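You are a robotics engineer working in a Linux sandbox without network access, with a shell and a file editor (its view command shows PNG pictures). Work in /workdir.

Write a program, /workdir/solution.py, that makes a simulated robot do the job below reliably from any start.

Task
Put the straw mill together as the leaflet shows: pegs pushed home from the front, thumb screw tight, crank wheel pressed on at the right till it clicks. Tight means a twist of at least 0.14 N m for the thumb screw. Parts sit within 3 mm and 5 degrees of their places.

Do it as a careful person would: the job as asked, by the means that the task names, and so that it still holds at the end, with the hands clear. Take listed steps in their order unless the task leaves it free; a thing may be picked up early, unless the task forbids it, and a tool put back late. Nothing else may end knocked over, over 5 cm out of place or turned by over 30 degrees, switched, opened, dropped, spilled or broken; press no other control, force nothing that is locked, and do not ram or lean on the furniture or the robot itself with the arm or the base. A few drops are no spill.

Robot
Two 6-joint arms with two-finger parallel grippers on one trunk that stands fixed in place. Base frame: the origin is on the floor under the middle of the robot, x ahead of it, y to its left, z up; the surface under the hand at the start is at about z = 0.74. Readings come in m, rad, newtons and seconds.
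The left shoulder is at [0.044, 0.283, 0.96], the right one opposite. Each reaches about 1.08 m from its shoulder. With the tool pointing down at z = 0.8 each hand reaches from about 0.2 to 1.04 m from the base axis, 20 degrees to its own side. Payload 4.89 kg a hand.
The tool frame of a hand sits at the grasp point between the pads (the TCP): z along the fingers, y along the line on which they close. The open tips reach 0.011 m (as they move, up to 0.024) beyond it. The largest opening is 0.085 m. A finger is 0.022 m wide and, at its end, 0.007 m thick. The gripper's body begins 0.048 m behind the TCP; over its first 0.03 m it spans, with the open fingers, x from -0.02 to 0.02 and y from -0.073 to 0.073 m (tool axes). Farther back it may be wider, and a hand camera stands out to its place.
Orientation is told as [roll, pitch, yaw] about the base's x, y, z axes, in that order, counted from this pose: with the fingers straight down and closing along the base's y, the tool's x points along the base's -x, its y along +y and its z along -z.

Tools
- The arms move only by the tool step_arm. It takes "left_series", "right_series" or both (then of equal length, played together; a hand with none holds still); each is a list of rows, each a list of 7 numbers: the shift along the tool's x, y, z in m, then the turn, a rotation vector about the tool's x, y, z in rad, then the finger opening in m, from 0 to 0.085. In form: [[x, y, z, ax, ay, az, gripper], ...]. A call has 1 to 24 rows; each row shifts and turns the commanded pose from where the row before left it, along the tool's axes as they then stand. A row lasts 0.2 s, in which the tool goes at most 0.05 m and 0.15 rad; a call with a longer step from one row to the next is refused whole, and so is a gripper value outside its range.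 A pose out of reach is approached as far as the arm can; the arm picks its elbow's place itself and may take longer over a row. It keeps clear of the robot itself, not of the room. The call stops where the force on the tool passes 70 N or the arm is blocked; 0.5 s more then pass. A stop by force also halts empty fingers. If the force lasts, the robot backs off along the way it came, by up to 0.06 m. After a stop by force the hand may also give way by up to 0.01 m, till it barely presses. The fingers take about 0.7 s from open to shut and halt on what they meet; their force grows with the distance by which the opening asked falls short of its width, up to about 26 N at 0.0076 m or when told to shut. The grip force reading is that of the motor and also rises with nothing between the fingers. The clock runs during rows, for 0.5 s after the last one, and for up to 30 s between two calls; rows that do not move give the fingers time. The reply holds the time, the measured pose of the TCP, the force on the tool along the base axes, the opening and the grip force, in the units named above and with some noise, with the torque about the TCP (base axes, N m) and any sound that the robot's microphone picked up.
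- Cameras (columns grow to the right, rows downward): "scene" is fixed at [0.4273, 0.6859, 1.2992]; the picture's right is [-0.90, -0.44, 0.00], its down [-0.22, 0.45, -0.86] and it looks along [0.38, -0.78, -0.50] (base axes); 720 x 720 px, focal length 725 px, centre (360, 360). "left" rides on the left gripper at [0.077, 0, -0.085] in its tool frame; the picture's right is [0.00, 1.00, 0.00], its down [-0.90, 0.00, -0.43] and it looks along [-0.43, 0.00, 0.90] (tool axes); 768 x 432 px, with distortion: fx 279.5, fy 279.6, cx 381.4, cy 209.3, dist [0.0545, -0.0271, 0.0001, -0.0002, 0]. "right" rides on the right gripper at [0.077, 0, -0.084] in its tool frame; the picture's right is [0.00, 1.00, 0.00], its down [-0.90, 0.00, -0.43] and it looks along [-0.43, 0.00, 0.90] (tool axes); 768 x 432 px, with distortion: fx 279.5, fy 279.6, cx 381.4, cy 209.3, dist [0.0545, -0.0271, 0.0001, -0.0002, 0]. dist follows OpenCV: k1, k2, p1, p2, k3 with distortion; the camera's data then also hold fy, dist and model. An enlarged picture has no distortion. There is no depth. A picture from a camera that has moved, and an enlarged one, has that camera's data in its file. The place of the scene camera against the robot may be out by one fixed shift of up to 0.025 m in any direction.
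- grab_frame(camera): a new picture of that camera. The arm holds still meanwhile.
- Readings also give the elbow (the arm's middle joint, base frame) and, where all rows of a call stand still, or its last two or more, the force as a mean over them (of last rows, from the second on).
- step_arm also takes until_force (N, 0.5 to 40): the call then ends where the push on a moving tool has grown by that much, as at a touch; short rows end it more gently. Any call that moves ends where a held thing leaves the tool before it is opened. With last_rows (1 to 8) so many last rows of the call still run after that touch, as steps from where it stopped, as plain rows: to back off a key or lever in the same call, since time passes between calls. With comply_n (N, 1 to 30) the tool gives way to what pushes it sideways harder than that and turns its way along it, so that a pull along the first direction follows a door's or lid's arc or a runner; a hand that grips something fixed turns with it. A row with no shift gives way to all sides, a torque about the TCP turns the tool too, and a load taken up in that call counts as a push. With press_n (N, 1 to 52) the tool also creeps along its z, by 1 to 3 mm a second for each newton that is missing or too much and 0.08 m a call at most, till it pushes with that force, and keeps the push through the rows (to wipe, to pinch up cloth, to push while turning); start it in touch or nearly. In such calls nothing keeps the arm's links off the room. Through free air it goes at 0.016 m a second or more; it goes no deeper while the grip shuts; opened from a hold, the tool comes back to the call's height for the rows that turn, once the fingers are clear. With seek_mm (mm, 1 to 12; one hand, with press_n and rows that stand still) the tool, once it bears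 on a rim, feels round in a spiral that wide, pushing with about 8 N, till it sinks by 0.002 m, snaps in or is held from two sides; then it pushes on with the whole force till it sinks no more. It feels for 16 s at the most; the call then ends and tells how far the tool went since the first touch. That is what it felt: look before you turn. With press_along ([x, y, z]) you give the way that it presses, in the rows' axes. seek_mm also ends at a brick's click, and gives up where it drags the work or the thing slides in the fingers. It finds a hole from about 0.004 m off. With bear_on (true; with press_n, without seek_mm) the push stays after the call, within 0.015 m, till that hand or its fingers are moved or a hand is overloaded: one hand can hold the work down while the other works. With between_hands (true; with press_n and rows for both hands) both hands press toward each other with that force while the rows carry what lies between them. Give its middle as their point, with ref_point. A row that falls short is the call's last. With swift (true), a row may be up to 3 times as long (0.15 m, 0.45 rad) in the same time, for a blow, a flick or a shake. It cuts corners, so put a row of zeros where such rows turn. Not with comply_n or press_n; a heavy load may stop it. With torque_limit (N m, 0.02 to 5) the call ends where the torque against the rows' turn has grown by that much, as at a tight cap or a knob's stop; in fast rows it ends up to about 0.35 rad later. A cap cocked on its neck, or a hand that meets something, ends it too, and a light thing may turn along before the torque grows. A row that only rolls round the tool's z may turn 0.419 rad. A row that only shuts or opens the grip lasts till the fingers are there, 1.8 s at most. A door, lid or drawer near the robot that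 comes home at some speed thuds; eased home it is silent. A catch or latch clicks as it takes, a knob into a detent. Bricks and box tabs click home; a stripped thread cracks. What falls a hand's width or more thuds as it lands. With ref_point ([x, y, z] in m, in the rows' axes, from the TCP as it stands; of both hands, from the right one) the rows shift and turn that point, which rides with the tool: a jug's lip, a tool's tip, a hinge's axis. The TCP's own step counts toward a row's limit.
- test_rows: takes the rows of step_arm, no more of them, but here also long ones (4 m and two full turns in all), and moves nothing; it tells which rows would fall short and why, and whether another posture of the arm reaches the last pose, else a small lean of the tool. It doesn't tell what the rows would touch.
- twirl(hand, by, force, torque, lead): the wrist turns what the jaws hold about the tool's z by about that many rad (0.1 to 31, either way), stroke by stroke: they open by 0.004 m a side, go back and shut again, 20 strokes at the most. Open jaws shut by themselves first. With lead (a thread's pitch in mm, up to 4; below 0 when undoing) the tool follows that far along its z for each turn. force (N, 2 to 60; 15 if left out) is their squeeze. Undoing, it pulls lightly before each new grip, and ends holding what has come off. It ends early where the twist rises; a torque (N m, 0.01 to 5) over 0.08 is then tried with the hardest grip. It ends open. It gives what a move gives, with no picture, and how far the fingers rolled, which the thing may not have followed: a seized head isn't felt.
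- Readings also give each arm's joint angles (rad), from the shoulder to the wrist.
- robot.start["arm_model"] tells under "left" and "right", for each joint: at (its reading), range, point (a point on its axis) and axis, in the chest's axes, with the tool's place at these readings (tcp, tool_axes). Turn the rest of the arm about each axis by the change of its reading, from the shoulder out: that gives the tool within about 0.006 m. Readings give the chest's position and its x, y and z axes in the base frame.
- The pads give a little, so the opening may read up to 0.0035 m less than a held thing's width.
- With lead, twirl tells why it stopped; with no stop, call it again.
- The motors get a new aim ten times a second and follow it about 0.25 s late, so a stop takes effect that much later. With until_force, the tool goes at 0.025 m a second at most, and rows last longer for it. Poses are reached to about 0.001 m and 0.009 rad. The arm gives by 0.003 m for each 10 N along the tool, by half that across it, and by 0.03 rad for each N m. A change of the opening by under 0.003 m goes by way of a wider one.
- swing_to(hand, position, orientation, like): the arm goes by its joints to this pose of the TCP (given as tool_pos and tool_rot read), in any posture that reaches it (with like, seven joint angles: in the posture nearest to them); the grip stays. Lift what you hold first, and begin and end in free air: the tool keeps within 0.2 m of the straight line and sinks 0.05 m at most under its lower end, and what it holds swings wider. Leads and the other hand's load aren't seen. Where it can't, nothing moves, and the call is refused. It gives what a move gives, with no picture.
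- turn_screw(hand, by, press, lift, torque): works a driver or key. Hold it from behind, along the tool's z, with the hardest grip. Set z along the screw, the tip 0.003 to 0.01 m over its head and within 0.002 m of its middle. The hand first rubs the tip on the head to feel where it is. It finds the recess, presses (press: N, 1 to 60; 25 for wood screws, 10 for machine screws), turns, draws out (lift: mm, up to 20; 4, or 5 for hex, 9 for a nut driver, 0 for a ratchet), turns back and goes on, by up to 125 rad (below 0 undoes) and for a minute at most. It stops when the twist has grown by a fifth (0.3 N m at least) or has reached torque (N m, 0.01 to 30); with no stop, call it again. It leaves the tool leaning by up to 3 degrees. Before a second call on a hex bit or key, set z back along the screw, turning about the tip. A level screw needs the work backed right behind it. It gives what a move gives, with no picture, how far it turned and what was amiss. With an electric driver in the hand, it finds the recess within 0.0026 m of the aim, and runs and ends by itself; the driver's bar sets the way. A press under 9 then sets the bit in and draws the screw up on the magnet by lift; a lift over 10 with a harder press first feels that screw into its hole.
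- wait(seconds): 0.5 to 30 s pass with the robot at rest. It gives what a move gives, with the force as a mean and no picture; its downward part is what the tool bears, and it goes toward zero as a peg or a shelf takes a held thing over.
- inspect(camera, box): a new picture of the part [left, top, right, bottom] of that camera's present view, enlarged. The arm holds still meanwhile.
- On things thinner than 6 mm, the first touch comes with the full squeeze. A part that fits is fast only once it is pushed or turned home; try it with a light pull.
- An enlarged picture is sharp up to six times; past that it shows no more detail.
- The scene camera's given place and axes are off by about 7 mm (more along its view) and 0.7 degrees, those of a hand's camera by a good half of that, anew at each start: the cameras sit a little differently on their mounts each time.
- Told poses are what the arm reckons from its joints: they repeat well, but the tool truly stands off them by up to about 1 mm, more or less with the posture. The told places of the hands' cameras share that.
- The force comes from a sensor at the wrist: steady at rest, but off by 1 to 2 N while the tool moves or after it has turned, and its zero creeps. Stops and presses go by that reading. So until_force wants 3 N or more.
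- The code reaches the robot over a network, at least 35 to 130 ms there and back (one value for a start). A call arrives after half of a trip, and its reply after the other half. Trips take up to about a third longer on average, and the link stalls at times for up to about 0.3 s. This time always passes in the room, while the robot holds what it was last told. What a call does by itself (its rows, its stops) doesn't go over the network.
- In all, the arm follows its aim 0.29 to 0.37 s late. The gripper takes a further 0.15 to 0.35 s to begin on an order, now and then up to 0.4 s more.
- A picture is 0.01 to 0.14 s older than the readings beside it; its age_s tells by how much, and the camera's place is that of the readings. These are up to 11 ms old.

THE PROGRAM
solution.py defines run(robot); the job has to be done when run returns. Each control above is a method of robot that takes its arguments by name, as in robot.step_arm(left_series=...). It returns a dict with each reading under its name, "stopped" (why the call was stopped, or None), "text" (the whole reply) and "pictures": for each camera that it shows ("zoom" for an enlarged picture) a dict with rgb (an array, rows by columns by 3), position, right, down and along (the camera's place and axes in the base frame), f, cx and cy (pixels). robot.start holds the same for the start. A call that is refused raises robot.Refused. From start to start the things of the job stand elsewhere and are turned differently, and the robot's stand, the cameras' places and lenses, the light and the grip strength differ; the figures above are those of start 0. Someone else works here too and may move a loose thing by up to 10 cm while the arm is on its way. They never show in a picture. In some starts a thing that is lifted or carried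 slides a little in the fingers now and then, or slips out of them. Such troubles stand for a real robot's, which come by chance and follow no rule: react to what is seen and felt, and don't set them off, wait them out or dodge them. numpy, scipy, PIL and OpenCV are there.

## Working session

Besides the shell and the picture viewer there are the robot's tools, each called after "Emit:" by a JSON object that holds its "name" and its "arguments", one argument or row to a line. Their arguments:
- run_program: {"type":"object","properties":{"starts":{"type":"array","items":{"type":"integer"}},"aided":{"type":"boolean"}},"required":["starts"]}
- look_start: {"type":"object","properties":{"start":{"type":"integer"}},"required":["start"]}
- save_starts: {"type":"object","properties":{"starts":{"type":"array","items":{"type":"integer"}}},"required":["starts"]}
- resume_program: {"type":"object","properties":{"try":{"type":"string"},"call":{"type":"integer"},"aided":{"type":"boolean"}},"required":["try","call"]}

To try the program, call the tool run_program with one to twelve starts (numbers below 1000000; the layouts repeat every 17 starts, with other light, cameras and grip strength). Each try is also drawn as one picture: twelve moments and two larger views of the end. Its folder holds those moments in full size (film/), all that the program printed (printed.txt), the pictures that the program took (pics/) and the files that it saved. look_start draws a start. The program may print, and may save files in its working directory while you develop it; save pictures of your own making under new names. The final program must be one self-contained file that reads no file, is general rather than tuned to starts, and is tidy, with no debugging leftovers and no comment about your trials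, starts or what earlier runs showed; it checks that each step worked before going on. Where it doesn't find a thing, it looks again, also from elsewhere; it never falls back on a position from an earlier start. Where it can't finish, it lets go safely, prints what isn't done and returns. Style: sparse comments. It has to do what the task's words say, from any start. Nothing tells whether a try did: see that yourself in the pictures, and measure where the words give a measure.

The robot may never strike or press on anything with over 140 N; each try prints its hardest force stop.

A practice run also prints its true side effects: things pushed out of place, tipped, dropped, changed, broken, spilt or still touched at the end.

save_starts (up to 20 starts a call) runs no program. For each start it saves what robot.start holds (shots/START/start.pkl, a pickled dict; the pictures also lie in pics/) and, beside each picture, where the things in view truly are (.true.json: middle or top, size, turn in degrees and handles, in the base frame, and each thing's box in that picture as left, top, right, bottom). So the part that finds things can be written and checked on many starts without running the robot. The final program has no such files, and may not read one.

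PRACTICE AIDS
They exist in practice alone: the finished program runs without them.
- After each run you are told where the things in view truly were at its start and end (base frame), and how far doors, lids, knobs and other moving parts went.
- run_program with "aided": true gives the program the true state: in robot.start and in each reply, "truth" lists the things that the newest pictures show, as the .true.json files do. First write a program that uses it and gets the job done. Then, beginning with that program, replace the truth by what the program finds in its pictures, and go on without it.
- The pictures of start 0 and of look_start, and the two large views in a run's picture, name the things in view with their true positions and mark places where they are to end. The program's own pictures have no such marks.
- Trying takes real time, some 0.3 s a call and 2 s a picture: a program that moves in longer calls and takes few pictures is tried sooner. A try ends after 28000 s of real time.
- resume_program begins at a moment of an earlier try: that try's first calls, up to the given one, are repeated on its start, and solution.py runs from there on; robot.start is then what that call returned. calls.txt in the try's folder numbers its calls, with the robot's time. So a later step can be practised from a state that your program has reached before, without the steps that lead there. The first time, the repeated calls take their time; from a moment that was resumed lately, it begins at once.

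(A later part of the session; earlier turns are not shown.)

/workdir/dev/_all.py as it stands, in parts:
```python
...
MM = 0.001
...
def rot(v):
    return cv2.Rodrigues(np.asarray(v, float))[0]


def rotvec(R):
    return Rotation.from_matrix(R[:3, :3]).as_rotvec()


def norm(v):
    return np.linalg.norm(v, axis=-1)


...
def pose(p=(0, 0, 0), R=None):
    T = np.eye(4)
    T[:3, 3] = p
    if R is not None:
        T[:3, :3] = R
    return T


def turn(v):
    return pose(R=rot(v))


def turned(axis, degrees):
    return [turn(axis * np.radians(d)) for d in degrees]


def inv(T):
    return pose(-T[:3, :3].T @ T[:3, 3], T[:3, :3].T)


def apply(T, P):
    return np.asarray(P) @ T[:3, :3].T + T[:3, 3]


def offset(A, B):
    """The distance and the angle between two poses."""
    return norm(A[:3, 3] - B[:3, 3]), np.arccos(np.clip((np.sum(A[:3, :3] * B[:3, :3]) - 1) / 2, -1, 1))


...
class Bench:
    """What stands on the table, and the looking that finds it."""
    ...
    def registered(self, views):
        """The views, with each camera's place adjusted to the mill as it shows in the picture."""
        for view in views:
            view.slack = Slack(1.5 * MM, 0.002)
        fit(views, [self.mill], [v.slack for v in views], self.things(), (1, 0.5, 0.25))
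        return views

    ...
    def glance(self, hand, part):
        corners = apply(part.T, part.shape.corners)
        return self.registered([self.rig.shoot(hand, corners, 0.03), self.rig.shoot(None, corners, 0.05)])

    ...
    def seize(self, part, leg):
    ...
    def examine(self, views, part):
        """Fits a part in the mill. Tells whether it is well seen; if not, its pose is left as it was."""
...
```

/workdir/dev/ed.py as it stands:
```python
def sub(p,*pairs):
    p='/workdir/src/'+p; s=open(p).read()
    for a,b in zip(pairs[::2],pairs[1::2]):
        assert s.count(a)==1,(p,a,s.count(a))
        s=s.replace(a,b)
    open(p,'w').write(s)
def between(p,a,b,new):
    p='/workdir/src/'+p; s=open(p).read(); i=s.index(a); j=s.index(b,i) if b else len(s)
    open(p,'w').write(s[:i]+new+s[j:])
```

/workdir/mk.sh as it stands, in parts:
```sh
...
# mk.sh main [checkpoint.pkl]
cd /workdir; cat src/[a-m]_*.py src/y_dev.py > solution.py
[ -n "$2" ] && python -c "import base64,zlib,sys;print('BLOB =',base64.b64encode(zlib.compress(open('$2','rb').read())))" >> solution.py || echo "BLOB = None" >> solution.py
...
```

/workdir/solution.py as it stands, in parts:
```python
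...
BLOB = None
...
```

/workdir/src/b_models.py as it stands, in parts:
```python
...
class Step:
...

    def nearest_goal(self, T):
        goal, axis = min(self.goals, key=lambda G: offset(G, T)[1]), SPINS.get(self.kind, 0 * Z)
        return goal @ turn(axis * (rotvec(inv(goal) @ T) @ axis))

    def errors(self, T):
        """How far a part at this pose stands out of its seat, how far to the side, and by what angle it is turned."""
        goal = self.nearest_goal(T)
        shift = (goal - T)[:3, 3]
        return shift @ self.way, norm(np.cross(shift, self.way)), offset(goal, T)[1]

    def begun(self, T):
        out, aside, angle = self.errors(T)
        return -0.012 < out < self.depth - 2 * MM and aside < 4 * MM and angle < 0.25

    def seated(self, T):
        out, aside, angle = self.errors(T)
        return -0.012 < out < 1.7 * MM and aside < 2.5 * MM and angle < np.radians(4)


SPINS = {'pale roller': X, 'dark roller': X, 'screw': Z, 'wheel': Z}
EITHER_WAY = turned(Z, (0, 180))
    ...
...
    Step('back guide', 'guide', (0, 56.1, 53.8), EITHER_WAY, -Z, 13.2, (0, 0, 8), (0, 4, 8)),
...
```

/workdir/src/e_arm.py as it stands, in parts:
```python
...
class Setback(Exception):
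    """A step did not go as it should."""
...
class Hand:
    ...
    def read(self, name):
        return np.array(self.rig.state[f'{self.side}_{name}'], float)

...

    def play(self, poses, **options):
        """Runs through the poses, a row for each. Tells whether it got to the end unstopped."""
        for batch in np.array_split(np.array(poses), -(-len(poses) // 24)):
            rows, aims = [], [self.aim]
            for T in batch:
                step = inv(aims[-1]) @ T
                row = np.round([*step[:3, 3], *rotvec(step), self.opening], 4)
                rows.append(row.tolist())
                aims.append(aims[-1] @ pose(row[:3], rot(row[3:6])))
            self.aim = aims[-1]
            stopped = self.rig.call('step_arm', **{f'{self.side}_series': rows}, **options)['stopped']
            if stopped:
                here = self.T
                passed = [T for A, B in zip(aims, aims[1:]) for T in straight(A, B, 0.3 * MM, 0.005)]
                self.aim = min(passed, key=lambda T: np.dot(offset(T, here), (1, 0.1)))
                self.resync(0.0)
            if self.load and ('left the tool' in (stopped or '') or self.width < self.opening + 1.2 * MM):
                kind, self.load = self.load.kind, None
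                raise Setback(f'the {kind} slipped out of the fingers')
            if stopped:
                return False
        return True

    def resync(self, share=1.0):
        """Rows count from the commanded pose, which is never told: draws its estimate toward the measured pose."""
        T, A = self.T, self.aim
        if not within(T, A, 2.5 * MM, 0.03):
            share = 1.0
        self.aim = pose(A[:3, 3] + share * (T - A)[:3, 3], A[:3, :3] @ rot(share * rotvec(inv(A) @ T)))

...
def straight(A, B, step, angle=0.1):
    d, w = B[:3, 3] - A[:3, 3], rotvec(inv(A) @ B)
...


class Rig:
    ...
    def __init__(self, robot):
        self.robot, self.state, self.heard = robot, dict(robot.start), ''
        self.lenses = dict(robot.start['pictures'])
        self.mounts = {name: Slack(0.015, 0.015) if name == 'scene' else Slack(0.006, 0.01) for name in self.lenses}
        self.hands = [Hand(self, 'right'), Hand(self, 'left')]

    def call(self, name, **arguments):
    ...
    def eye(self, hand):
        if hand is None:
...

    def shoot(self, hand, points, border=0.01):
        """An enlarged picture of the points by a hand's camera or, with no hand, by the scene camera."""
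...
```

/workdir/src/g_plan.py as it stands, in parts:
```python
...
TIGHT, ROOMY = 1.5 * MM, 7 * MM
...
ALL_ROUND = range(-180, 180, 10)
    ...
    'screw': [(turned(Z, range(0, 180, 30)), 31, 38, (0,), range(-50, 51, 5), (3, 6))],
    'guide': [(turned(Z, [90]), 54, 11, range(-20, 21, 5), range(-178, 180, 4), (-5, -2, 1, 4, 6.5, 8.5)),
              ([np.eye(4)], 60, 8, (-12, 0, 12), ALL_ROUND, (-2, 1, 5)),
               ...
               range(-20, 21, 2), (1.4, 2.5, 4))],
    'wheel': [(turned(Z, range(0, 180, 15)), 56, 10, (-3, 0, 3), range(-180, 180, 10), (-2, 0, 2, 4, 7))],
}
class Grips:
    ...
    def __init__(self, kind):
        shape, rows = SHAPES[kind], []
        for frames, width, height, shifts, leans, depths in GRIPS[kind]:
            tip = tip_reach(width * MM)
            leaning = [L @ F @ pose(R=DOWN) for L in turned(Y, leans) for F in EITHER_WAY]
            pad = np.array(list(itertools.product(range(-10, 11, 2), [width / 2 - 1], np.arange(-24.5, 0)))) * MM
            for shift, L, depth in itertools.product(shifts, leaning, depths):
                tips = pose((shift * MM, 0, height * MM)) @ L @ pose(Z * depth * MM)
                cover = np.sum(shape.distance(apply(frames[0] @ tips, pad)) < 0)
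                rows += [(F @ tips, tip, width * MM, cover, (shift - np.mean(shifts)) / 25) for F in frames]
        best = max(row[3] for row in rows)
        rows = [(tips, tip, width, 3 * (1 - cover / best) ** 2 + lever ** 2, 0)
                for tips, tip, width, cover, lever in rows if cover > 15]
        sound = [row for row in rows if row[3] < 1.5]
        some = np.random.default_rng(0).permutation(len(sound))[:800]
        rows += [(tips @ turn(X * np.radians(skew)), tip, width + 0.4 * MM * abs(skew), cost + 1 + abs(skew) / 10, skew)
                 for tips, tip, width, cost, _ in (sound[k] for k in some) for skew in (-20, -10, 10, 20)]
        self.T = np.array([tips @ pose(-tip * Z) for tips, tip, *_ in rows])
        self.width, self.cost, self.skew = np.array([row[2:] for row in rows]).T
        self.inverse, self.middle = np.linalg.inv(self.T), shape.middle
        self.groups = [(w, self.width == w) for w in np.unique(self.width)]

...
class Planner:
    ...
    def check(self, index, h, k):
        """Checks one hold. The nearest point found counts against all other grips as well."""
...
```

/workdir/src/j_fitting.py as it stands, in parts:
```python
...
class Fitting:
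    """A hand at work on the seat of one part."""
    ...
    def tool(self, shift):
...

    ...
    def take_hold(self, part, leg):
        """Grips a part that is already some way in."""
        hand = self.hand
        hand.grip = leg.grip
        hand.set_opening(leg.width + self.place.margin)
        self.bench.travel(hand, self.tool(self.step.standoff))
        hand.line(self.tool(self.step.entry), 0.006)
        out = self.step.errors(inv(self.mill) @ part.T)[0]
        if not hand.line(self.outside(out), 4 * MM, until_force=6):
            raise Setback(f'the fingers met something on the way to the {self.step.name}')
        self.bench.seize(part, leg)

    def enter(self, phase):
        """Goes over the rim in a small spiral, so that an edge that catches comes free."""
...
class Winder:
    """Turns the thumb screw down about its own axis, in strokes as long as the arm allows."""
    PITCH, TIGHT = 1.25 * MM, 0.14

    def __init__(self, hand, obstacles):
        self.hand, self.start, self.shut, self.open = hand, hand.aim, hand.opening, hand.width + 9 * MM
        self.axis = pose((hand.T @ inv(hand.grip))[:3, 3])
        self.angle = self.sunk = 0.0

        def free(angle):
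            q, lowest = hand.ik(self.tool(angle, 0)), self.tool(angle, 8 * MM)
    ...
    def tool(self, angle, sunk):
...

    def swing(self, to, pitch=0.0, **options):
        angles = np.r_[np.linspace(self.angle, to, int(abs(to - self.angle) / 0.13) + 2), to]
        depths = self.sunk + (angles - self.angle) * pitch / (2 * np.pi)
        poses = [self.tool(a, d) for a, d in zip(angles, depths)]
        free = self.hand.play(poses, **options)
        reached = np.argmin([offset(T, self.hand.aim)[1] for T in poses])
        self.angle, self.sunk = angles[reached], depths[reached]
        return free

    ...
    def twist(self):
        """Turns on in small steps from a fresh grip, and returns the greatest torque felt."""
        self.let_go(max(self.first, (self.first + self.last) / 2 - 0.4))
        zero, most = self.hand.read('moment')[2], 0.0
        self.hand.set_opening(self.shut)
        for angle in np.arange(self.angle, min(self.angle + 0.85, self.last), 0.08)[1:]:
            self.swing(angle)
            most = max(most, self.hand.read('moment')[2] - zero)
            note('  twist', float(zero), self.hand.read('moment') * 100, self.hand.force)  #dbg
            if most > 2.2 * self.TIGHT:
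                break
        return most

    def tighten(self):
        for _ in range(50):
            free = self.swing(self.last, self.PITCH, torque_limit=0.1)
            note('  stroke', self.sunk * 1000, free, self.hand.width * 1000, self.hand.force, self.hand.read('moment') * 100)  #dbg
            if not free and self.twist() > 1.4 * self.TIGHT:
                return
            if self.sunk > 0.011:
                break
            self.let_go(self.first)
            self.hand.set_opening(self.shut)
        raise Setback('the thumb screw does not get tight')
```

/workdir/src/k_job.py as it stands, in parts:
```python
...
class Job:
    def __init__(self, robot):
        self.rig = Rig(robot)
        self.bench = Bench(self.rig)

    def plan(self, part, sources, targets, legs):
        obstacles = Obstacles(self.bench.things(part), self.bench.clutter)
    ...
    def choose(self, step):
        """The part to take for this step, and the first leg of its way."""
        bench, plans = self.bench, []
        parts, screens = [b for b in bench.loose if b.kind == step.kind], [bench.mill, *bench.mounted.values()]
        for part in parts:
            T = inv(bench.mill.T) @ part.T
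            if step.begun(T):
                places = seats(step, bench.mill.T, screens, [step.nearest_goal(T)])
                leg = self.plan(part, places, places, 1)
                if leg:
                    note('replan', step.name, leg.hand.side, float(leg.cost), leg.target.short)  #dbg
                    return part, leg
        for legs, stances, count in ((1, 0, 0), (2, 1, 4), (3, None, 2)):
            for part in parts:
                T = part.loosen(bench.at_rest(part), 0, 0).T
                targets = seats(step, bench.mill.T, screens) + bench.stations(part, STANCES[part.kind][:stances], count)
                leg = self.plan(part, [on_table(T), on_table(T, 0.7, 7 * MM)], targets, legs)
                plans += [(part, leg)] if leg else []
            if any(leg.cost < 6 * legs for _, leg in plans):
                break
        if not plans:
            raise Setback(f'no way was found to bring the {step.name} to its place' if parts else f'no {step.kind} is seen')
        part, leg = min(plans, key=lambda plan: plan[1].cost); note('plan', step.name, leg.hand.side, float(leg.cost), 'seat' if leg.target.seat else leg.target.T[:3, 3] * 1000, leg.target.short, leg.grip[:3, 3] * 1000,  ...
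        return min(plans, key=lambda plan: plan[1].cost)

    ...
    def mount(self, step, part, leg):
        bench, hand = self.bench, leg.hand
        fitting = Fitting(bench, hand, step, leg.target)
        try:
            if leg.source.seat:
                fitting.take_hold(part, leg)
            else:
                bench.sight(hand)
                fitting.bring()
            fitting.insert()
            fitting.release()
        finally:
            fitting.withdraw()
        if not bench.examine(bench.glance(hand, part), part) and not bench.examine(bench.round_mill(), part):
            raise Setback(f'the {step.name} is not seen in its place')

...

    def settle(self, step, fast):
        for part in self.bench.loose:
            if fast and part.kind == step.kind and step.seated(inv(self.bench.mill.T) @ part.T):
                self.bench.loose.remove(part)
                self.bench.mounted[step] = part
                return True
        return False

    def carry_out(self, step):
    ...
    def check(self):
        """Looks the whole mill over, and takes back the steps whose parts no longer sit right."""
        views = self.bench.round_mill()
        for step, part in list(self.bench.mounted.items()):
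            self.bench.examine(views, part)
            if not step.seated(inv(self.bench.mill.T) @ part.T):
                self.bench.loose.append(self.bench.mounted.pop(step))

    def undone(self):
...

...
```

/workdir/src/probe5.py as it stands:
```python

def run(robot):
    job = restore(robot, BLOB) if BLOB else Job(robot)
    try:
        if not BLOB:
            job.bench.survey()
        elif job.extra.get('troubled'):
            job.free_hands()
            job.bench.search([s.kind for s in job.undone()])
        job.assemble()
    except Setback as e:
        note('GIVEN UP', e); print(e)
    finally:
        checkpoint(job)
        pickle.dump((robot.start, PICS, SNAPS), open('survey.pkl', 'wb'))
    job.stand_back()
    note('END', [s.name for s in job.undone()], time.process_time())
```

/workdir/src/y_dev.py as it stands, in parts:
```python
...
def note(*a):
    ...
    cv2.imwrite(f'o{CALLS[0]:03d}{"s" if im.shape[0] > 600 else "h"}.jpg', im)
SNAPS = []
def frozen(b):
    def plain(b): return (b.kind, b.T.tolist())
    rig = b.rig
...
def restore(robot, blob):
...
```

```bash
cd /workdir/dev; python - <<'E'
from ed import *
between('b_models.py','    def nearest_goal','SPINS =','''    def nearest_goal(self, T):
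        goal, axis = min(self.goals, key=lambda G: offset(G, T)[1]), SPINS.get(self.kind, 0 * Z)
        return goal @ turn(axis * (rotvec(inv(goal) @ T) @ axis))

    def errors(self, T):
        """How far a part at this pose stands out of its seat and to the side, how it tilts, and its whole turn."""
        goal = self.nearest_goal(T)
        shift, angle = (goal - T)[:3, 3], rotvec(T @ inv(goal))
        return shift @ self.way, norm(np.cross(shift, self.way)), norm(np.cross(angle, self.way)), norm(angle)

    def begun(self, T):
        out, aside, tilt, _ = self.errors(T)
        return -0.012 < out < self.depth - 2 * MM and aside < 4 * MM and tilt < 0.25

    def seated(self, T, square=True):
        out, aside, tilt, angle = self.errors(T)
        return -0.012 < out < 1.3 * MM and aside < 2.6 * MM and (angle if square else tilt) < np.radians(4)


''')
sub('b_models.py',"(0, 0, 8), (0, 4, 8))","(0, 0, 8), (0, 3, 6, 9))")
between('e_arm.py','    def play(','    def resync','''    def play(self, poses, **options):
        """Runs through the poses, a row for each. Tells whether it got to the end unstopped."""
        while poses:
            rows, aims = [], [self.aim]
            for T in np.array_split(np.array(poses), -(-len(poses) // 24))[0]:
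                step = inv(aims[-1]) @ T
                row = np.round([*step[:3, 3], *rotvec(step), self.opening], 4)
                rows.append(row.tolist())
                aims.append(aims[-1] @ pose(row[:3], rot(row[3:6])))
            stopped = self.rig.call('step_arm', **{f'{self.side}_series': rows}, **options)['stopped'] or ''
            done, self.aim, here = len(rows), aims[-1], self.T
            if stopped:
                passed = [(k, T) for k in range(done) for T in straight(aims[k], aims[k + 1], 0.3 * MM, 0.005)]
                done, self.aim = min(passed, key=lambda p: np.dot(offset(p[1], here), (1, 0.1)))
                self.resync(0.0)
            lost = 'left the tool' in stopped
            if self.load and (lost or self.width < self.opening + 1.5 * MM):
                kind, self.load, self.rig.dropped_at = self.load.kind, None, here[:3, 3]
                raise Setback(f'the {kind} slipped out of the fingers')
            if stopped and not lost:
                return False
            poses = poses[done:]
        return True

''')
sub('e_arm.py',"self.robot, self.state, self.heard = robot, dict(robot.start), ''","self.robot, self.state = robot, dict(robot.start)\n        self.heard, self.dropped_at = '', None")
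between('g_plan.py',"    'guide': [","    'wheel': [",'''    'guide': [(turned(Z, [90]), 54, 11, range(-20, 21, 5), sorted({*range(-24, 25, 2), *range(-180, 180, 6)}),
               (-5, -3.5, -2, 1, 4, 6.5, 8.5)),
              ([np.eye(4)], 60, 8, (-12, 0, 12), ALL_ROUND, (-2, 1, 5))],
''')
sub('g_plan.py',"3 * (1 - cover / best) ** 2 + lever ** 2, 0)","2.5 * (1 - cover / best) ** 2 + (45 / cover) ** 2 + lever ** 2, 0)","if cover > 15]","if cover > 30]")
sub('j_fitting.py',
'''        out = self.step.errors(inv(self.mill) @ part.T)[0]
''','''        views = self.bench.glance(hand, part)
        self.bench.examine(views, part)
        self.mill = self.bench.rig.eye(hand) @ inv(views[0].T) @ self.bench.mill.T
        out = self.step.errors(inv(self.bench.mill.T) @ part.T)[0]
''',
'''        self.bench.seize(part, leg)
''','''        self.bench.seize(part, leg)
        hand.grip = inv(self.mill @ pose(-out * self.step.way) @ self.goal) @ hand.T
''',
'''        zero, most = self.hand.read('moment')[2], 0.0
''','''        zero, felt = max(self.hand.read('moment')[2], 0), [0]
''',
'''            most = max(most, self.hand.read('moment')[2] - zero)
''','''            felt.append(self.hand.read('moment')[2] - zero)
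''',
'''            if most > 2.2 * self.TIGHT:
                break
        return most
''','''            if np.mean(felt[-2:]) > 1.8 * self.TIGHT:
                break
        return max(felt)
''',
'''            free = self.swing(self.last, self.PITCH, torque_limit=0.1)
''','''            free = self.swing(self.last, self.PITCH, torque_limit=0.1)
            HOOK()  #dbg
''',
'''        poses = [self.tool(a, d) for a, d in zip(angles, depths)]
''','''        press = self.PRESS if self.hand.opening == self.shut else 0.0
        poses = [self.tool(a, d + press) for a, d in zip(angles, depths)]
''',"PITCH, TIGHT = 1.25 * MM, 0.14","PITCH, TIGHT, PRESS = 1.25 * MM, 0.14, 1.2 * MM")
sub('k_job.py',
'''                if leg:
                    note('replan', step.name, leg.hand.side, float(leg.cost), leg.target.short)  #dbg
                    return part, leg
''','''                if leg:
                    note('replan', step.name, leg.hand.side, float(leg.cost), leg.target.short)  #dbg
                    return part, leg
                if not step.way[2]:
                    raise Setback(f'no way was found to push the {step.name} on')
''',
"        self.bench = Bench(self.rig)\n","        self.bench = Bench(self.rig)\n        self.fittings = collections.Counter()\n",
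"        fitting = Fitting(bench, hand, step, leg.target)\n","        fitting = Fitting(bench, hand, step, leg.target)\n        self.fittings[step] += 1\n",
"part.kind == step.kind and step.seated(inv(self.bench.mill.T) @ part.T):","part.kind == step.kind and self.sits(step, part):",
"            if not step.seated(inv(self.bench.mill.T) @ part.T):","            if not self.sits(step, part):",
"    def settle(self",'''    def sits(self, step, part):
        """A peg that keeps rolling in its hole is in the end left as it lies."""
        return step.seated(inv(self.bench.mill.T) @ part.T, step.kind != 'peg' or self.fittings[step] < 6)

    def settle(self''')
sub('y_dev.py',"SNAPS = []\n","SNAPS = []\ndef HOOK(): pass\n")
open('/workdir/src/probe8.py','w').write('''
def run(robot):
    global HOOK
    job = restore(robot, BLOB); b = job.bench
    def HOOK():
        pegs = [p for p in b.mounted.values() if p.kind == 'peg']
        v = b.registered([job.rig.shoot(None, np.vstack([apply(p.T, p.shape.corners) for p in pegs]), 0.01)])
        for p in pegs: b.examine(v, p)
    for step in job.undone()[:2]: job.carry_out(step)
    job.check()
''')
E
cd ..; ls runs/018_start8/ck* runs/018_start10/ck* | tr '\n' ' ' | sed 's/runs.018_//g'; ./mk.sh probe8 runs/018_start8/ck289.pkl; sed -i 's/^    for step in job.undone()\[:2\]/    if job.extra.get("troubled"): b.search([s.kind for s in job.undone()])\n&/' src/probe8.py;  ./mk.sh probe8 runs/018_start8/ck289.pkl; cd dev; export OMP_NUM_THREADS=1 OPENBLAS_NUM_THREADS=1; python p4.py cks/{1,11,16}.pkl > o1.txt 2>&1 & python p4.py cks/{4,6,8}.pkl; wait; cat o1.txt
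```

```text
start10/ck044.pkl start10/ck067.pkl start10/ck091.pkl start10/ck114.pkl start10/ck136.pkl start10/ck157.pkl start10/ck178.pkl start10/ck181.pkl start10/ck254.pkl start10/ck263.pkl start10/ck303.pkl start10/ck326.pkl start10/ck367.pkl start10/ck374.pkl start10/ck428.pkl start10/ck482.pkl start10/ck536.pkl start10/ck572.pkl start10/ck608.pkl start10/ck644.pkl start10/ck680.pkl start10/ck716.pkl start10/ck770.pkl start10/ck824.pkl start10/ck860.pkl start10/ck900.pkl start10/ck935.pkl start8/ck045.pkl start8/ck068.pkl start8/ck092.pkl start8/ck1027.pkl start8/ck1081.pkl start8/ck1135.pkl start8/ck115.pkl start8/ck1189.pkl start8/ck128.pkl start8/ck151.pkl start8/ck172.pkl start8/ck193.pkl start8/ck205.pkl start8/ck217.pkl start8/ck233.pkl start8/ck245.pkl start8/ck257.pkl start8/ck269.pkl start8/ck281.pkl start8/ck288.pkl start8/ck289.pkl start8/ck391.pkl start8/ck405.pkl start8/ck428.pkl start8/ck451.pkl start8/ck491.pkl start8/ck498.pkl start8/ck542.pkl start8/ck595.pkl start8/ck649.pkl start8/ck703.pkl start8/ck757.pkl start8/ck811.pkl start8/ck865.pkl start8/ck919.pkl start8/ck973.pkl ['cks', '4.pkl'] [ 0.89 -0.08] pa l4.5^ 9/19 w40 4s|ba l11.1 0/0 w54 r7.9^^ 14/14 w54 19s|cr r3.9 40/52 w56 2s
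['cks', '6.pkl'] [ 0.89 -0.13] pa r3.4 19/7 w40 3s|br r6.2 50/50 w32 1s|ba r5.9 8/8 w54 3s|cr r3.8 40/52 w56 1s
['cks', '8.pkl'] [ 0.89 -0.03] sa r3.5 30/30 w12 1s|br r7.2 14/14 w36k r1.2 30/30 w32 1s|ba ---- 16s|cr r4.0 40/50 w56 1s
['cks', '1.pkl'] [ 0.84 -0.08] sa l3.4 30/30 w12 1s|ba l6.6 0/0 w54 r3.4 4/4 w54 12s|fr l9.7 37/37 w58k r0.5 14/14 w54 3s|cr r3.9 40/52 w56 2s
['cks', '11.pkl'] [ 0.89 -0.03] sa l11.6 31/31 w16k l4.7 30/30 w12 2s|ba ---- 15s|cr r4.0 40/50 w56 1s
['cks', '16.pkl'] [ 0.89 -0.03] sa r3.5 30/30 w12 0s|br r7.0 10/10 w36k r1.2 30/30 w32 1s|ba ---- 15s|cr r4.0 40/50 w56 1s
```

```bash
cd /workdir && ls && wc -l src/*.py && cat mk.sh && ls dev && ls runs | tail -20
```

```text
dev
mk.sh
pics
runs
shots
solution.py
src
start0
views
   223 src/a_geom.py
   135 src/b_models.py
   179 src/c_fit.py
   102 src/d_find.py
   222 src/e_arm.py
   111 src/f_paths.py
   183 src/g_plan.py
   312 src/h_bench.py
   158 src/j_fitting.py
   169 src/k_job.py
    82 src/p0.py
    40 src/probe1.py
    41 src/probe2.py
    14 src/probe3.py
    10 src/probe4.py
    17 src/probe5.py
    32 src/probe6.py
    35 src/probe7.py
    11 src/probe8.py
    64 src/y_dev.py
  2140 total
#!/bin/bash
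# mk.sh main [checkpoint.pkl]
cd /workdir; cat src/[a-m]_*.py src/y_dev.py > solution.py
[ -n "$2" ] && python -c "import base64,zlib,sys;print('BLOB =',base64.b64encode(zlib.compress(open('$2','rb').read())))" >> solution.py || echo "BLOB = None" >> solution.py
cat src/$1.py >> solution.py; python -c "import solution"
_all.py
c1.py
cks
col.pkl
ed.py
f1.py
f2.py
g1.py
g2.py
g3.py
lg.sh
lib.py
m1.py
m2.py
mills.pkl
mkck.py
mont.py
o1.txt
o2.txt
p1.py
p2.py
p3.py
p4.py
pic.py
q1.py
r1.py
r2.py
r3.py
r4.py
r5.py
r6.py
r7.py
rep.py
rough.py
s1.py
s2.py
s3.py
s4.py
slides.py
sum.sh
t.py
t2.py
t3.py
010_start5
010_start8
011_start0
011_start5
012_start0
012_start3
012_start5
013_start0
013_start3
013_start5
014_start5
015_start5
016_start5
017_start5
018_start1
018_start10
018_start12
018_start13
018_start7
018_start8
```

```bash
cd /workdir && cat src/a_geom.py src/b_models.py
```

```text
"""Assembles the straw mill: models are fitted to the camera pictures, and each part is set in under force control."""
import collections
import functools
import itertools

import cv2
import numpy as np
from scipy import ndimage
from scipy.spatial import cKDTree
from scipy.spatial.transform import Rotation, Slerp

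MM = 0.001
X, Y, Z = np.eye(3)
DOWN = np.diag([-1.0, 1.0, -1.0])
TABLE = 0.74
OPEN = 0.085


# ---------------------------------------------------------------- geometry

def rot(v):
    return cv2.Rodrigues(np.asarray(v, float))[0]


def rotvec(R):
    return Rotation.from_matrix(R[:3, :3]).as_rotvec()


def norm(v):
    return np.linalg.norm(v, axis=-1)


def unit(v):
    return v / np.maximum(norm(v), 1e-12)[..., None]


def pose(p=(0, 0, 0), R=None):
    T = np.eye(4)
    T[:3, 3] = p
    if R is not None:
        T[:3, :3] = R
    return T


def turn(v):
    return pose(R=rot(v))


def turned(axis, degrees):
    return [turn(axis * np.radians(d)) for d in degrees]


def inv(T):
    return pose(-T[:3, :3].T @ T[:3, 3], T[:3, :3].T)


def apply(T, P):
    return np.asarray(P) @ T[:3, :3].T + T[:3, 3]


def offset(A, B):
    """The distance and the angle between two poses."""
    return norm(A[:3, 3] - B[:3, 3]), np.arccos(np.clip((np.sum(A[:3, :3] * B[:3, :3]) - 1) / 2, -1, 1))


def within(A, B, distance, angle):
    return bool(np.all(np.array(offset(A, B)) < (distance, angle)))


def spread(a, b, pitch):
    n = max(1, int(round(norm(b - a) / pitch)))
    return a + (b - a) * ((np.arange(n) + 0.5) / n)[:, None]


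def edge_rows(points, tangents, n1=(0, 0, 0), n2=(0, 0, 0), fillet=0.0):
    """Edge samples as rows of point, tangent, the two face normals and the fillet's radius."""
    columns = [np.broadcast_to(c, points.shape) for c in (points, tangents, n1, n2)]
    return np.hstack(columns + [np.full((len(points), 1), fillet)])


class Box:
    def __init__(self, xs, ys, zs, colour, fillet=0.0):
        self.lo, self.hi = np.sort([xs, ys, zs]).T * MM
        self.colour, self.fillet = colour, fillet * MM
        self.normals = np.vstack([np.eye(3), -np.eye(3)])
        self.offsets = np.r_[self.hi, -self.lo]
        self.corners = np.array(list(itertools.product(*zip(self.lo, self.hi))))

    def edges(self, pitch):
        middle = (self.lo + self.hi) / 2
        for a, b in itertools.combinations(self.corners, 2):
            if np.count_nonzero(a - b) == 1:
                n1, n2 = np.diag(np.sign(a - middle))[a == b]
                yield edge_rows(spread(a, b, pitch), unit(b - a), n1, n2, self.fillet)

    def contours(self, eye, pitch):
        return []

    def skin(self, pitch):
        ticks = [np.linspace(a, b, int(np.ceil((b - a) / pitch)) + 1) for a, b in zip(self.lo, self.hi)]
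        P = np.stack(np.meshgrid(*ticks), -1).reshape(-1, 3)
        return P[((P == self.lo) | (P == self.hi)).any(1)]


class Slanted(Box):
    """A box that is turned about the y axis, then shifted."""

    def __init__(self, at, degrees, *box):
        super().__init__(*box)
        self.T = pose(np.array(at) * MM, rot(Y * np.radians(degrees)))
        self.normals, self.corners = self.normals @ self.T[:3, :3].T, apply(self.T, self.corners)
        self.offsets += self.normals @ self.T[:3, 3]

    def skin(self, pitch):
        return apply(self.T, super().skin(pitch))


class Round:
    """A cylinder or a cone along one of the axes."""

    def __init__(self, axis, span, radii, colour, fillet=0.0, at=(0, 0, 0), rims=(0, 1)):
        self.axis, self.colour, self.fillet, self.rims = axis, colour, fillet * MM, rims
        self.ends = (np.array(at) + np.outer(span, axis)) * MM
        self.radii = np.broadcast_to(radii, 2) * MM
        self.slope = (self.radii[1] - self.radii[0]) / ((span[1] - span[0]) * MM)
        out = spokes(axis, 16)
        side = unit(out - self.slope * axis)
        self.corners = np.vstack([c + r * out for c, r in zip(self.ends, self.radii)])
        self.normals = np.vstack([side, -axis, axis])
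        self.offsets = np.r_[(side * self.corners[:16]).sum(1) - 0.02 * self.radii.max(),
                             -self.ends[0] @ axis, self.ends[1] @ axis]

    def edges(self, pitch):
        for k in self.rims:
            out = spokes(self.axis, max(8, int(2 * np.pi * self.radii[k] / pitch)))
            yield edge_rows(self.ends[k] + self.radii[k] * out, np.cross(self.axis, out),
                            out, (2 * k - 1) * self.axis, self.fillet)

    def contours(self, eye, pitch):
        along = (eye - self.ends[0]) @ self.axis
        across = eye - self.ends[0] - along * self.axis
        c = (self.radii[0] + self.slope * along) / max(norm(across), 1e-9)
        if abs(c) < 0.95:
            for s in (-1, 1):
                out = c * unit(across) + s * np.sqrt(1 - c * c) * np.cross(self.axis, unit(across))
                a, b = self.ends + np.outer(self.radii, out)
                yield edge_rows(spread(a, b, pitch), unit(b - a))

    def skin(self, pitch):
        (a, b), (ra, rb) = self.ends, self.radii
        rings = [(a + k * (b - a), ra + k * (rb - ra)) for k in np.linspace(0, 1, int(norm(b - a) / pitch) + 2)]
        rings += [(c, r) for c, full in ((a, ra), (b, rb)) for r in np.arange(0, full, pitch)]
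        return np.vstack([c + r * spokes(self.axis, int(2 * np.pi * r / pitch) + 1) for c, r in rings])


def spokes(axis, n):
    a = np.arange(n) * 2 * np.pi / n
    return np.outer(np.cos(a), np.roll(axis, 1)) + np.outer(np.sin(a), np.roll(axis, 2))


def ring(centre, axis, radius):
    out = spokes(axis, int(4 * radius))
    return edge_rows((np.array(centre) + radius * out) * MM, np.cross(axis, out))


def window(centre, u, v):
    c = [(np.array(centre) + i * u + j * v) * MM for i, j in ((-1, -1), (1, -1), (1, 1), (-1, 1))]
    return np.vstack([edge_rows(spread(a, b, 1.5 * MM), unit(b - a)) for a, b in zip(c, c[1:] + c[:1])])


class Shape:
    """A union of convex solids, with marks (the rims of holes) on its faces."""

    def __init__(self, solids, marks=(), pitch=2.0):
        self.solids, self.marks, self.pitch = solids, marks, pitch * MM
        self.corners = np.vstack([s.corners for s in solids])
        self.lo, self.hi = self.corners.min(0), self.corners.max(0)
        self.middle = (self.lo + self.hi) / 2
        self.radius = norm(self.corners - self.middle).max()

    def skin(self):
        P = np.vstack([s.skin(max(self.pitch, 3 * MM)) for s in self.solids])
        return P[self.distance(P) > -0.2 * MM]

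    def edges(self):
        rows = np.vstack([e for s in self.solids for e in s.edges(self.pitch)])
        P, a, b = rows[:, :3], rows[:, 6:9] * 0.3 * MM, rows[:, 9:12] * 0.3 * MM
        beside = (self.distance(P + a - b) < 0).astype(int) + (self.distance(P - a + b) < 0)
        opposite = self.distance(P + a + b) < 0
        rows[opposite, 12] = 0
        return np.vstack([rows[beside == opposite], *self.marks])

    def distance(self, P):
        return np.min([(s.normals @ P.T - s.offsets[:, None]).max(0) for s in self.solids], axis=0)

    def cast(self, origin, rays, grow=0.0):
        """For each solid, the multiple of each ray at which it enters the solid, or infinity."""
        hits = []
        for s in self.solids:
            rate = rays @ s.normals.T
            rate[np.abs(rate) < 1e-12] = 1e-12
            t = (s.offsets + grow - origin @ s.normals.T) / rate
            enter = np.where(rate < 0, t, 0).max(-1)
            leave = np.where(rate > 0, t, np.inf).min(-1)
            hits.append(np.where((enter > 0) & (enter < leave), enter, np.inf))
        return np.array(hits)

    def outline(self, eye):
        """Points and tangents of the edges as they appear from the eye."""
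        rows = np.vstack([self.edges] + [c for s in self.solids for c in s.contours(eye, self.pitch)])
        rows = rows[self.cast(eye, rows[:, :3] - eye, -0.1 * MM).min(0) > 1]
        P, D, n1, n2, r = np.split(rows, [3, 6, 9, 12], axis=1)
        sight = unit(eye - P)
        f1, f2 = (n1 * sight).sum(1), (n2 * sight).sum(1)
        graze = unit(np.cross(D, sight))
        graze *= np.sign((graze * (n1 + n2)).sum(1))[:, None]
        crease = (f1 > 0) & (f2 > 0)
        out = np.where(crease[:, None], unit(n1 + n2), graze)
        weight = np.where(crease & (r[:, 0] > 0), 0.3, 1.0)
        return P + r * (out - n1 - n2), D, weight


# ---------------------------------------------------------------- the kit, in mm
# The mill's axes: x to its right, y to its back, z up from the table.

def mirrored(xs, ys, zs, colour, fillet=0.0):
    def both(s):
        return {tuple(sorted(s)), tuple(sorted(-v for v in s))}
    return [Box(a, b, zs, colour, fillet) for a in sorted(both(xs)) for b in sorted(both(ys))]


def chamfered(axis, span, radius, colour, cut, ends=(0, 1)):
    inner = span[0] + cut * (0 in ends), span[1] - cut * (1 in ends)
    cones = [Round(axis, (span[0], inner[0] + 1e-3), (radius - cut, radius), colour, rims=(0,)),
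             Round(axis, (inner[1] - 1e-3, span[1]), (radius, radius - cut), colour, rims=(1,))]
    return [Round(axis, inner, radius, colour)] + [cones[k] for k in ends]


def roller(colour, right_end):
    return Shape(chamfered(X, (-45, 45), 20, colour, 1.5) + chamfered(X, (-64, -45), 6, 'steel', 1.0, (0,))
                 + chamfered(X, (45, right_end), 6, 'steel', 1.0, (1,)))


SHAPES = {
    'mill': Shape(
        mirrored((-85, 85), (-90, 90), (0, 14), 'wood', 1.5)
        + mirrored((46, 64), (10.7, 28), (14, 152.3), 'red', 0.8)
        + mirrored((46, 64), (6.6, 10.7), (14, 129.3), 'red', 0.8)
        + mirrored((46, 64), (-6.6, 6.6), (14, 45.3), 'red', 0.8)
        + mirrored((-22, 22), (42.1, 70.1), (14, 53.5), 'red', 1.5)
        + mirrored((-15, 15), (52.1, 60.1), (53.5, 67), 'wood', 1.5),
        [window((x, y, 138.3), 3.85 * X, 3.85 * Z) for x in (-55, 55) for y in (-28, -10.7, 10.7, 28)], pitch=3.0),
    'pale roller': roller('pale', 83),
    'dark roller': roller('dark', 64),
    'saddle': Shape(
        mirrored((-37.5, 37.5), (-5.8, 5.8), (15.5, 25.5), 'brass', 0.6)
        + mirrored((37.5, 45.2), (-11, 11), (15.5, 25.5), 'brass', 0.6)
        + mirrored((45.2, 47), (-5.8, 5.8), (15.5, 25.5), 'brass', 0.6)
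        + mirrored((47, 63), (-5.8, 5.8), (0, 25.5), 'brass', 0.6)),
    'bridge': Shape(
        mirrored((-45.3, 45.3), (-16, 16), (0, 18), 'wood', 0.6)
        + mirrored((45.3, 68), (-10, 10), (0, 18), 'wood', 0.6),
        [ring((0, 0, 18), Z, 8.5), ring((0, 0, 18), Z, 4.0), ring((0, 0, 0), Z, 4.0)]
        + [window((x, y, 9), 4.0 * X, 4.0 * Z) for x in (-55, 55) for y in (-10, 10)]),
    'peg': Shape(
        [Box((-9, 9), (-24, 0), (-9, 9), 'dark', 2.0), Round(Y, (0, 56), 3.0, 'wood', rims=(0,)),
         Round(Y, (56, 60), (3.0, 1.1), 'wood', rims=(1,))], pitch=1.5),
    'screw': Shape(
        [Round(Z, (0, 29), 3.8, 'steel', 1.2), Round(Z, (29, 32), 7, 'brass')]
        + chamfered(Z, (32, 44), 15.7, 'brass', 1.1, (1,)), pitch=1.5),
    'guide': Shape(
        mirrored((-27, 27), (-30, 30), (0, 14.7), 'wood') + mirrored((21.6, 27), (-30, 30), (14.7, 21), 'dark', 0.8),
        [window((0, 0, z), 15.4 * X, 4.4 * Y) for z in (0, 14.7)]),
    'wheel': Shape(
        [Round(Z, (0, 14), 28, 'red'), Round(Z, (14, 17), 11, 'steel', 1.0, rims=(1,)),
         Round(Z, (14, 20), 4.4, 'pale', at=(20, 0, 0), rims=(0,)),
         Round(Z, (20, 26), (4.4, 6.6), 'pale', at=(20, 0, 0), rims=()),
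         Round(Z, (26, 40), (6.6, 7.1), 'pale', 2.5, at=(20, 0, 0), rims=(1,))]),
    'block': Shape(mirrored((-22, 22), (-22, 22), (0, 24), 'wood'), [window((0, 0, 24), 4.7 * X, 4.7 * Y)]),
    'cradle': Shape(mirrored((-40, 40), (-40, 40), (-25, -20), 'wood')
                    + mirrored((-40, 40), (13, 20), (-20, -15), 'wood')),
    'leaflet': Shape([Box((-210, 210), (41 * k, 41 * k + 41), (0, 2), 'white') for k in range(8)], pitch=8.0),
}


def resting(kind, *turns):
    """The part on the table in each of the given attitudes."""
    return [pose(-apply(T, SHAPES[kind].corners)[:, 2].min() * Z) @ T for T in turns]


# How each thing can lie, the usual way first.
STANCES = {
    'pale roller': resting('pale roller', np.eye(4)),
    'dark roller': resting('dark roller', np.eye(4)),
    'saddle': resting('saddle', *turned(X, (0, 90, 180))),
    'bridge': resting('bridge', *turned(X, (0, 90, 180))),
    'peg': resting('peg', np.eye(4)),
    'screw': resting('screw', *turned(X, (0, 70, 180))),
    'guide': resting('guide', *turned(X, (0, 90, 180)), *turned(Y, [90])),
    'wheel': resting('wheel', *turned(Y, (0, 90, 153))),
    'block': resting('block', np.eye(4)),
}


def headings(kind, stance):
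    """Turns about the vertical that make the thing look different, close enough for a search."""
    shape = SHAPES[kind]
    same = [np.abs(shape.distance(apply(inv(stance) @ h @ stance, shape.skin))).max() < MM
            for h in turned(Z, (10, 90, 180, 360))]
    return turned(Z, range(0, (10, 90, 180, 360)[same.index(True)], 10 if shape.radius > 0.043 else 15))


class Step:
    """A step of the leaflet: where a part sits, in which attitudes, and how it goes in."""

    def __init__(self, name, kind, seat, attitudes, way, depth, standoff=(0, 0, 20), shorts=(0,)):
        self.name, self.kind, self.way, self.depth, self.shorts = name, kind, way, depth * MM, shorts
        self.goals = [pose(np.array(seat) * MM) @ A for A in attitudes]
        self.entry = -way * (self.depth + 5 * MM)
        self.standoff = self.entry + np.array(standoff) * MM

    def nearest_goal(self, T):
        goal, axis = min(self.goals, key=lambda G: offset(G, T)[1]), SPINS.get(self.kind, 0 * Z)
        return goal @ turn(axis * (rotvec(inv(goal) @ T) @ axis))

    def errors(self, T):
        """How far a part at this pose stands out of its seat and to the side, how it tilts, and its whole turn."""
        goal = self.nearest_goal(T)
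        shift, angle = (goal - T)[:3, 3], rotvec(T @ inv(goal))
        return shift @ self.way, norm(np.cross(shift, self.way)), norm(np.cross(angle, self.way)), norm(angle)

    def begun(self, T):
        out, aside, tilt, _ = self.errors(T)
        return -0.012 < out < self.depth - 2 * MM and aside < 4 * MM and tilt < 0.25

    def seated(self, T, square=True):
        out, aside, tilt, angle = self.errors(T)
        return -0.012 < out < 1.3 * MM and aside < 2.6 * MM and (angle if square else tilt) < np.radians(4)


SPINS = {'pale roller': X, 'dark roller': X, 'screw': Z, 'wheel': Z}
EITHER_WAY = turned(Z, (0, 180))
ROLLED = turned(X, range(-54, 55, 6))
STEPS = [
    Step('pale roller', 'pale roller', (0, 0, 51.3), ROLLED, -Z, 121, shorts=(0, 4)),
    Step('dark roller', 'dark roller', (0, 0, 91.3), [a @ b for a in EITHER_WAY for b in ROLLED], -Z, 81),
    Step('saddle', 'saddle', (0, 0, 97.3), EITHER_WAY, -Z, 55),
    Step('bridge', 'bridge', (0, 0, 129.3), EITHER_WAY, -Z, 23),
    Step('left peg', 'peg', (-55, -28, 138.3), turned(Y, range(0, 360, 90)), Y, 60, (0, -20, 15)),
    Step('right peg', 'peg', (55, -28, 138.3), turned(Y, range(0, 360, 90)), Y, 60, (0, -20, 15)),
    Step('thumb screw', 'screw', (0, 0, 132), turned(Z, range(0, 360, 30)), -Z, 15.3),
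    Step('back guide', 'guide', (0, 56.1, 53.8), EITHER_WAY, -Z, 13.2, (0, 0, 8), (0, 3, 6, 9)),
    Step('front guide', 'guide', (0, -56.1, 53.8), EITHER_WAY, -Z, 13.2, (0, -25, 15)),
    Step('crank wheel', 'wheel', (69, 0, 51.3), [A @ turn(Y * np.pi / 2) for A in turned(X, range(0, 360, 15))], -X, 14,
         (1, 0, 20)),
]
```

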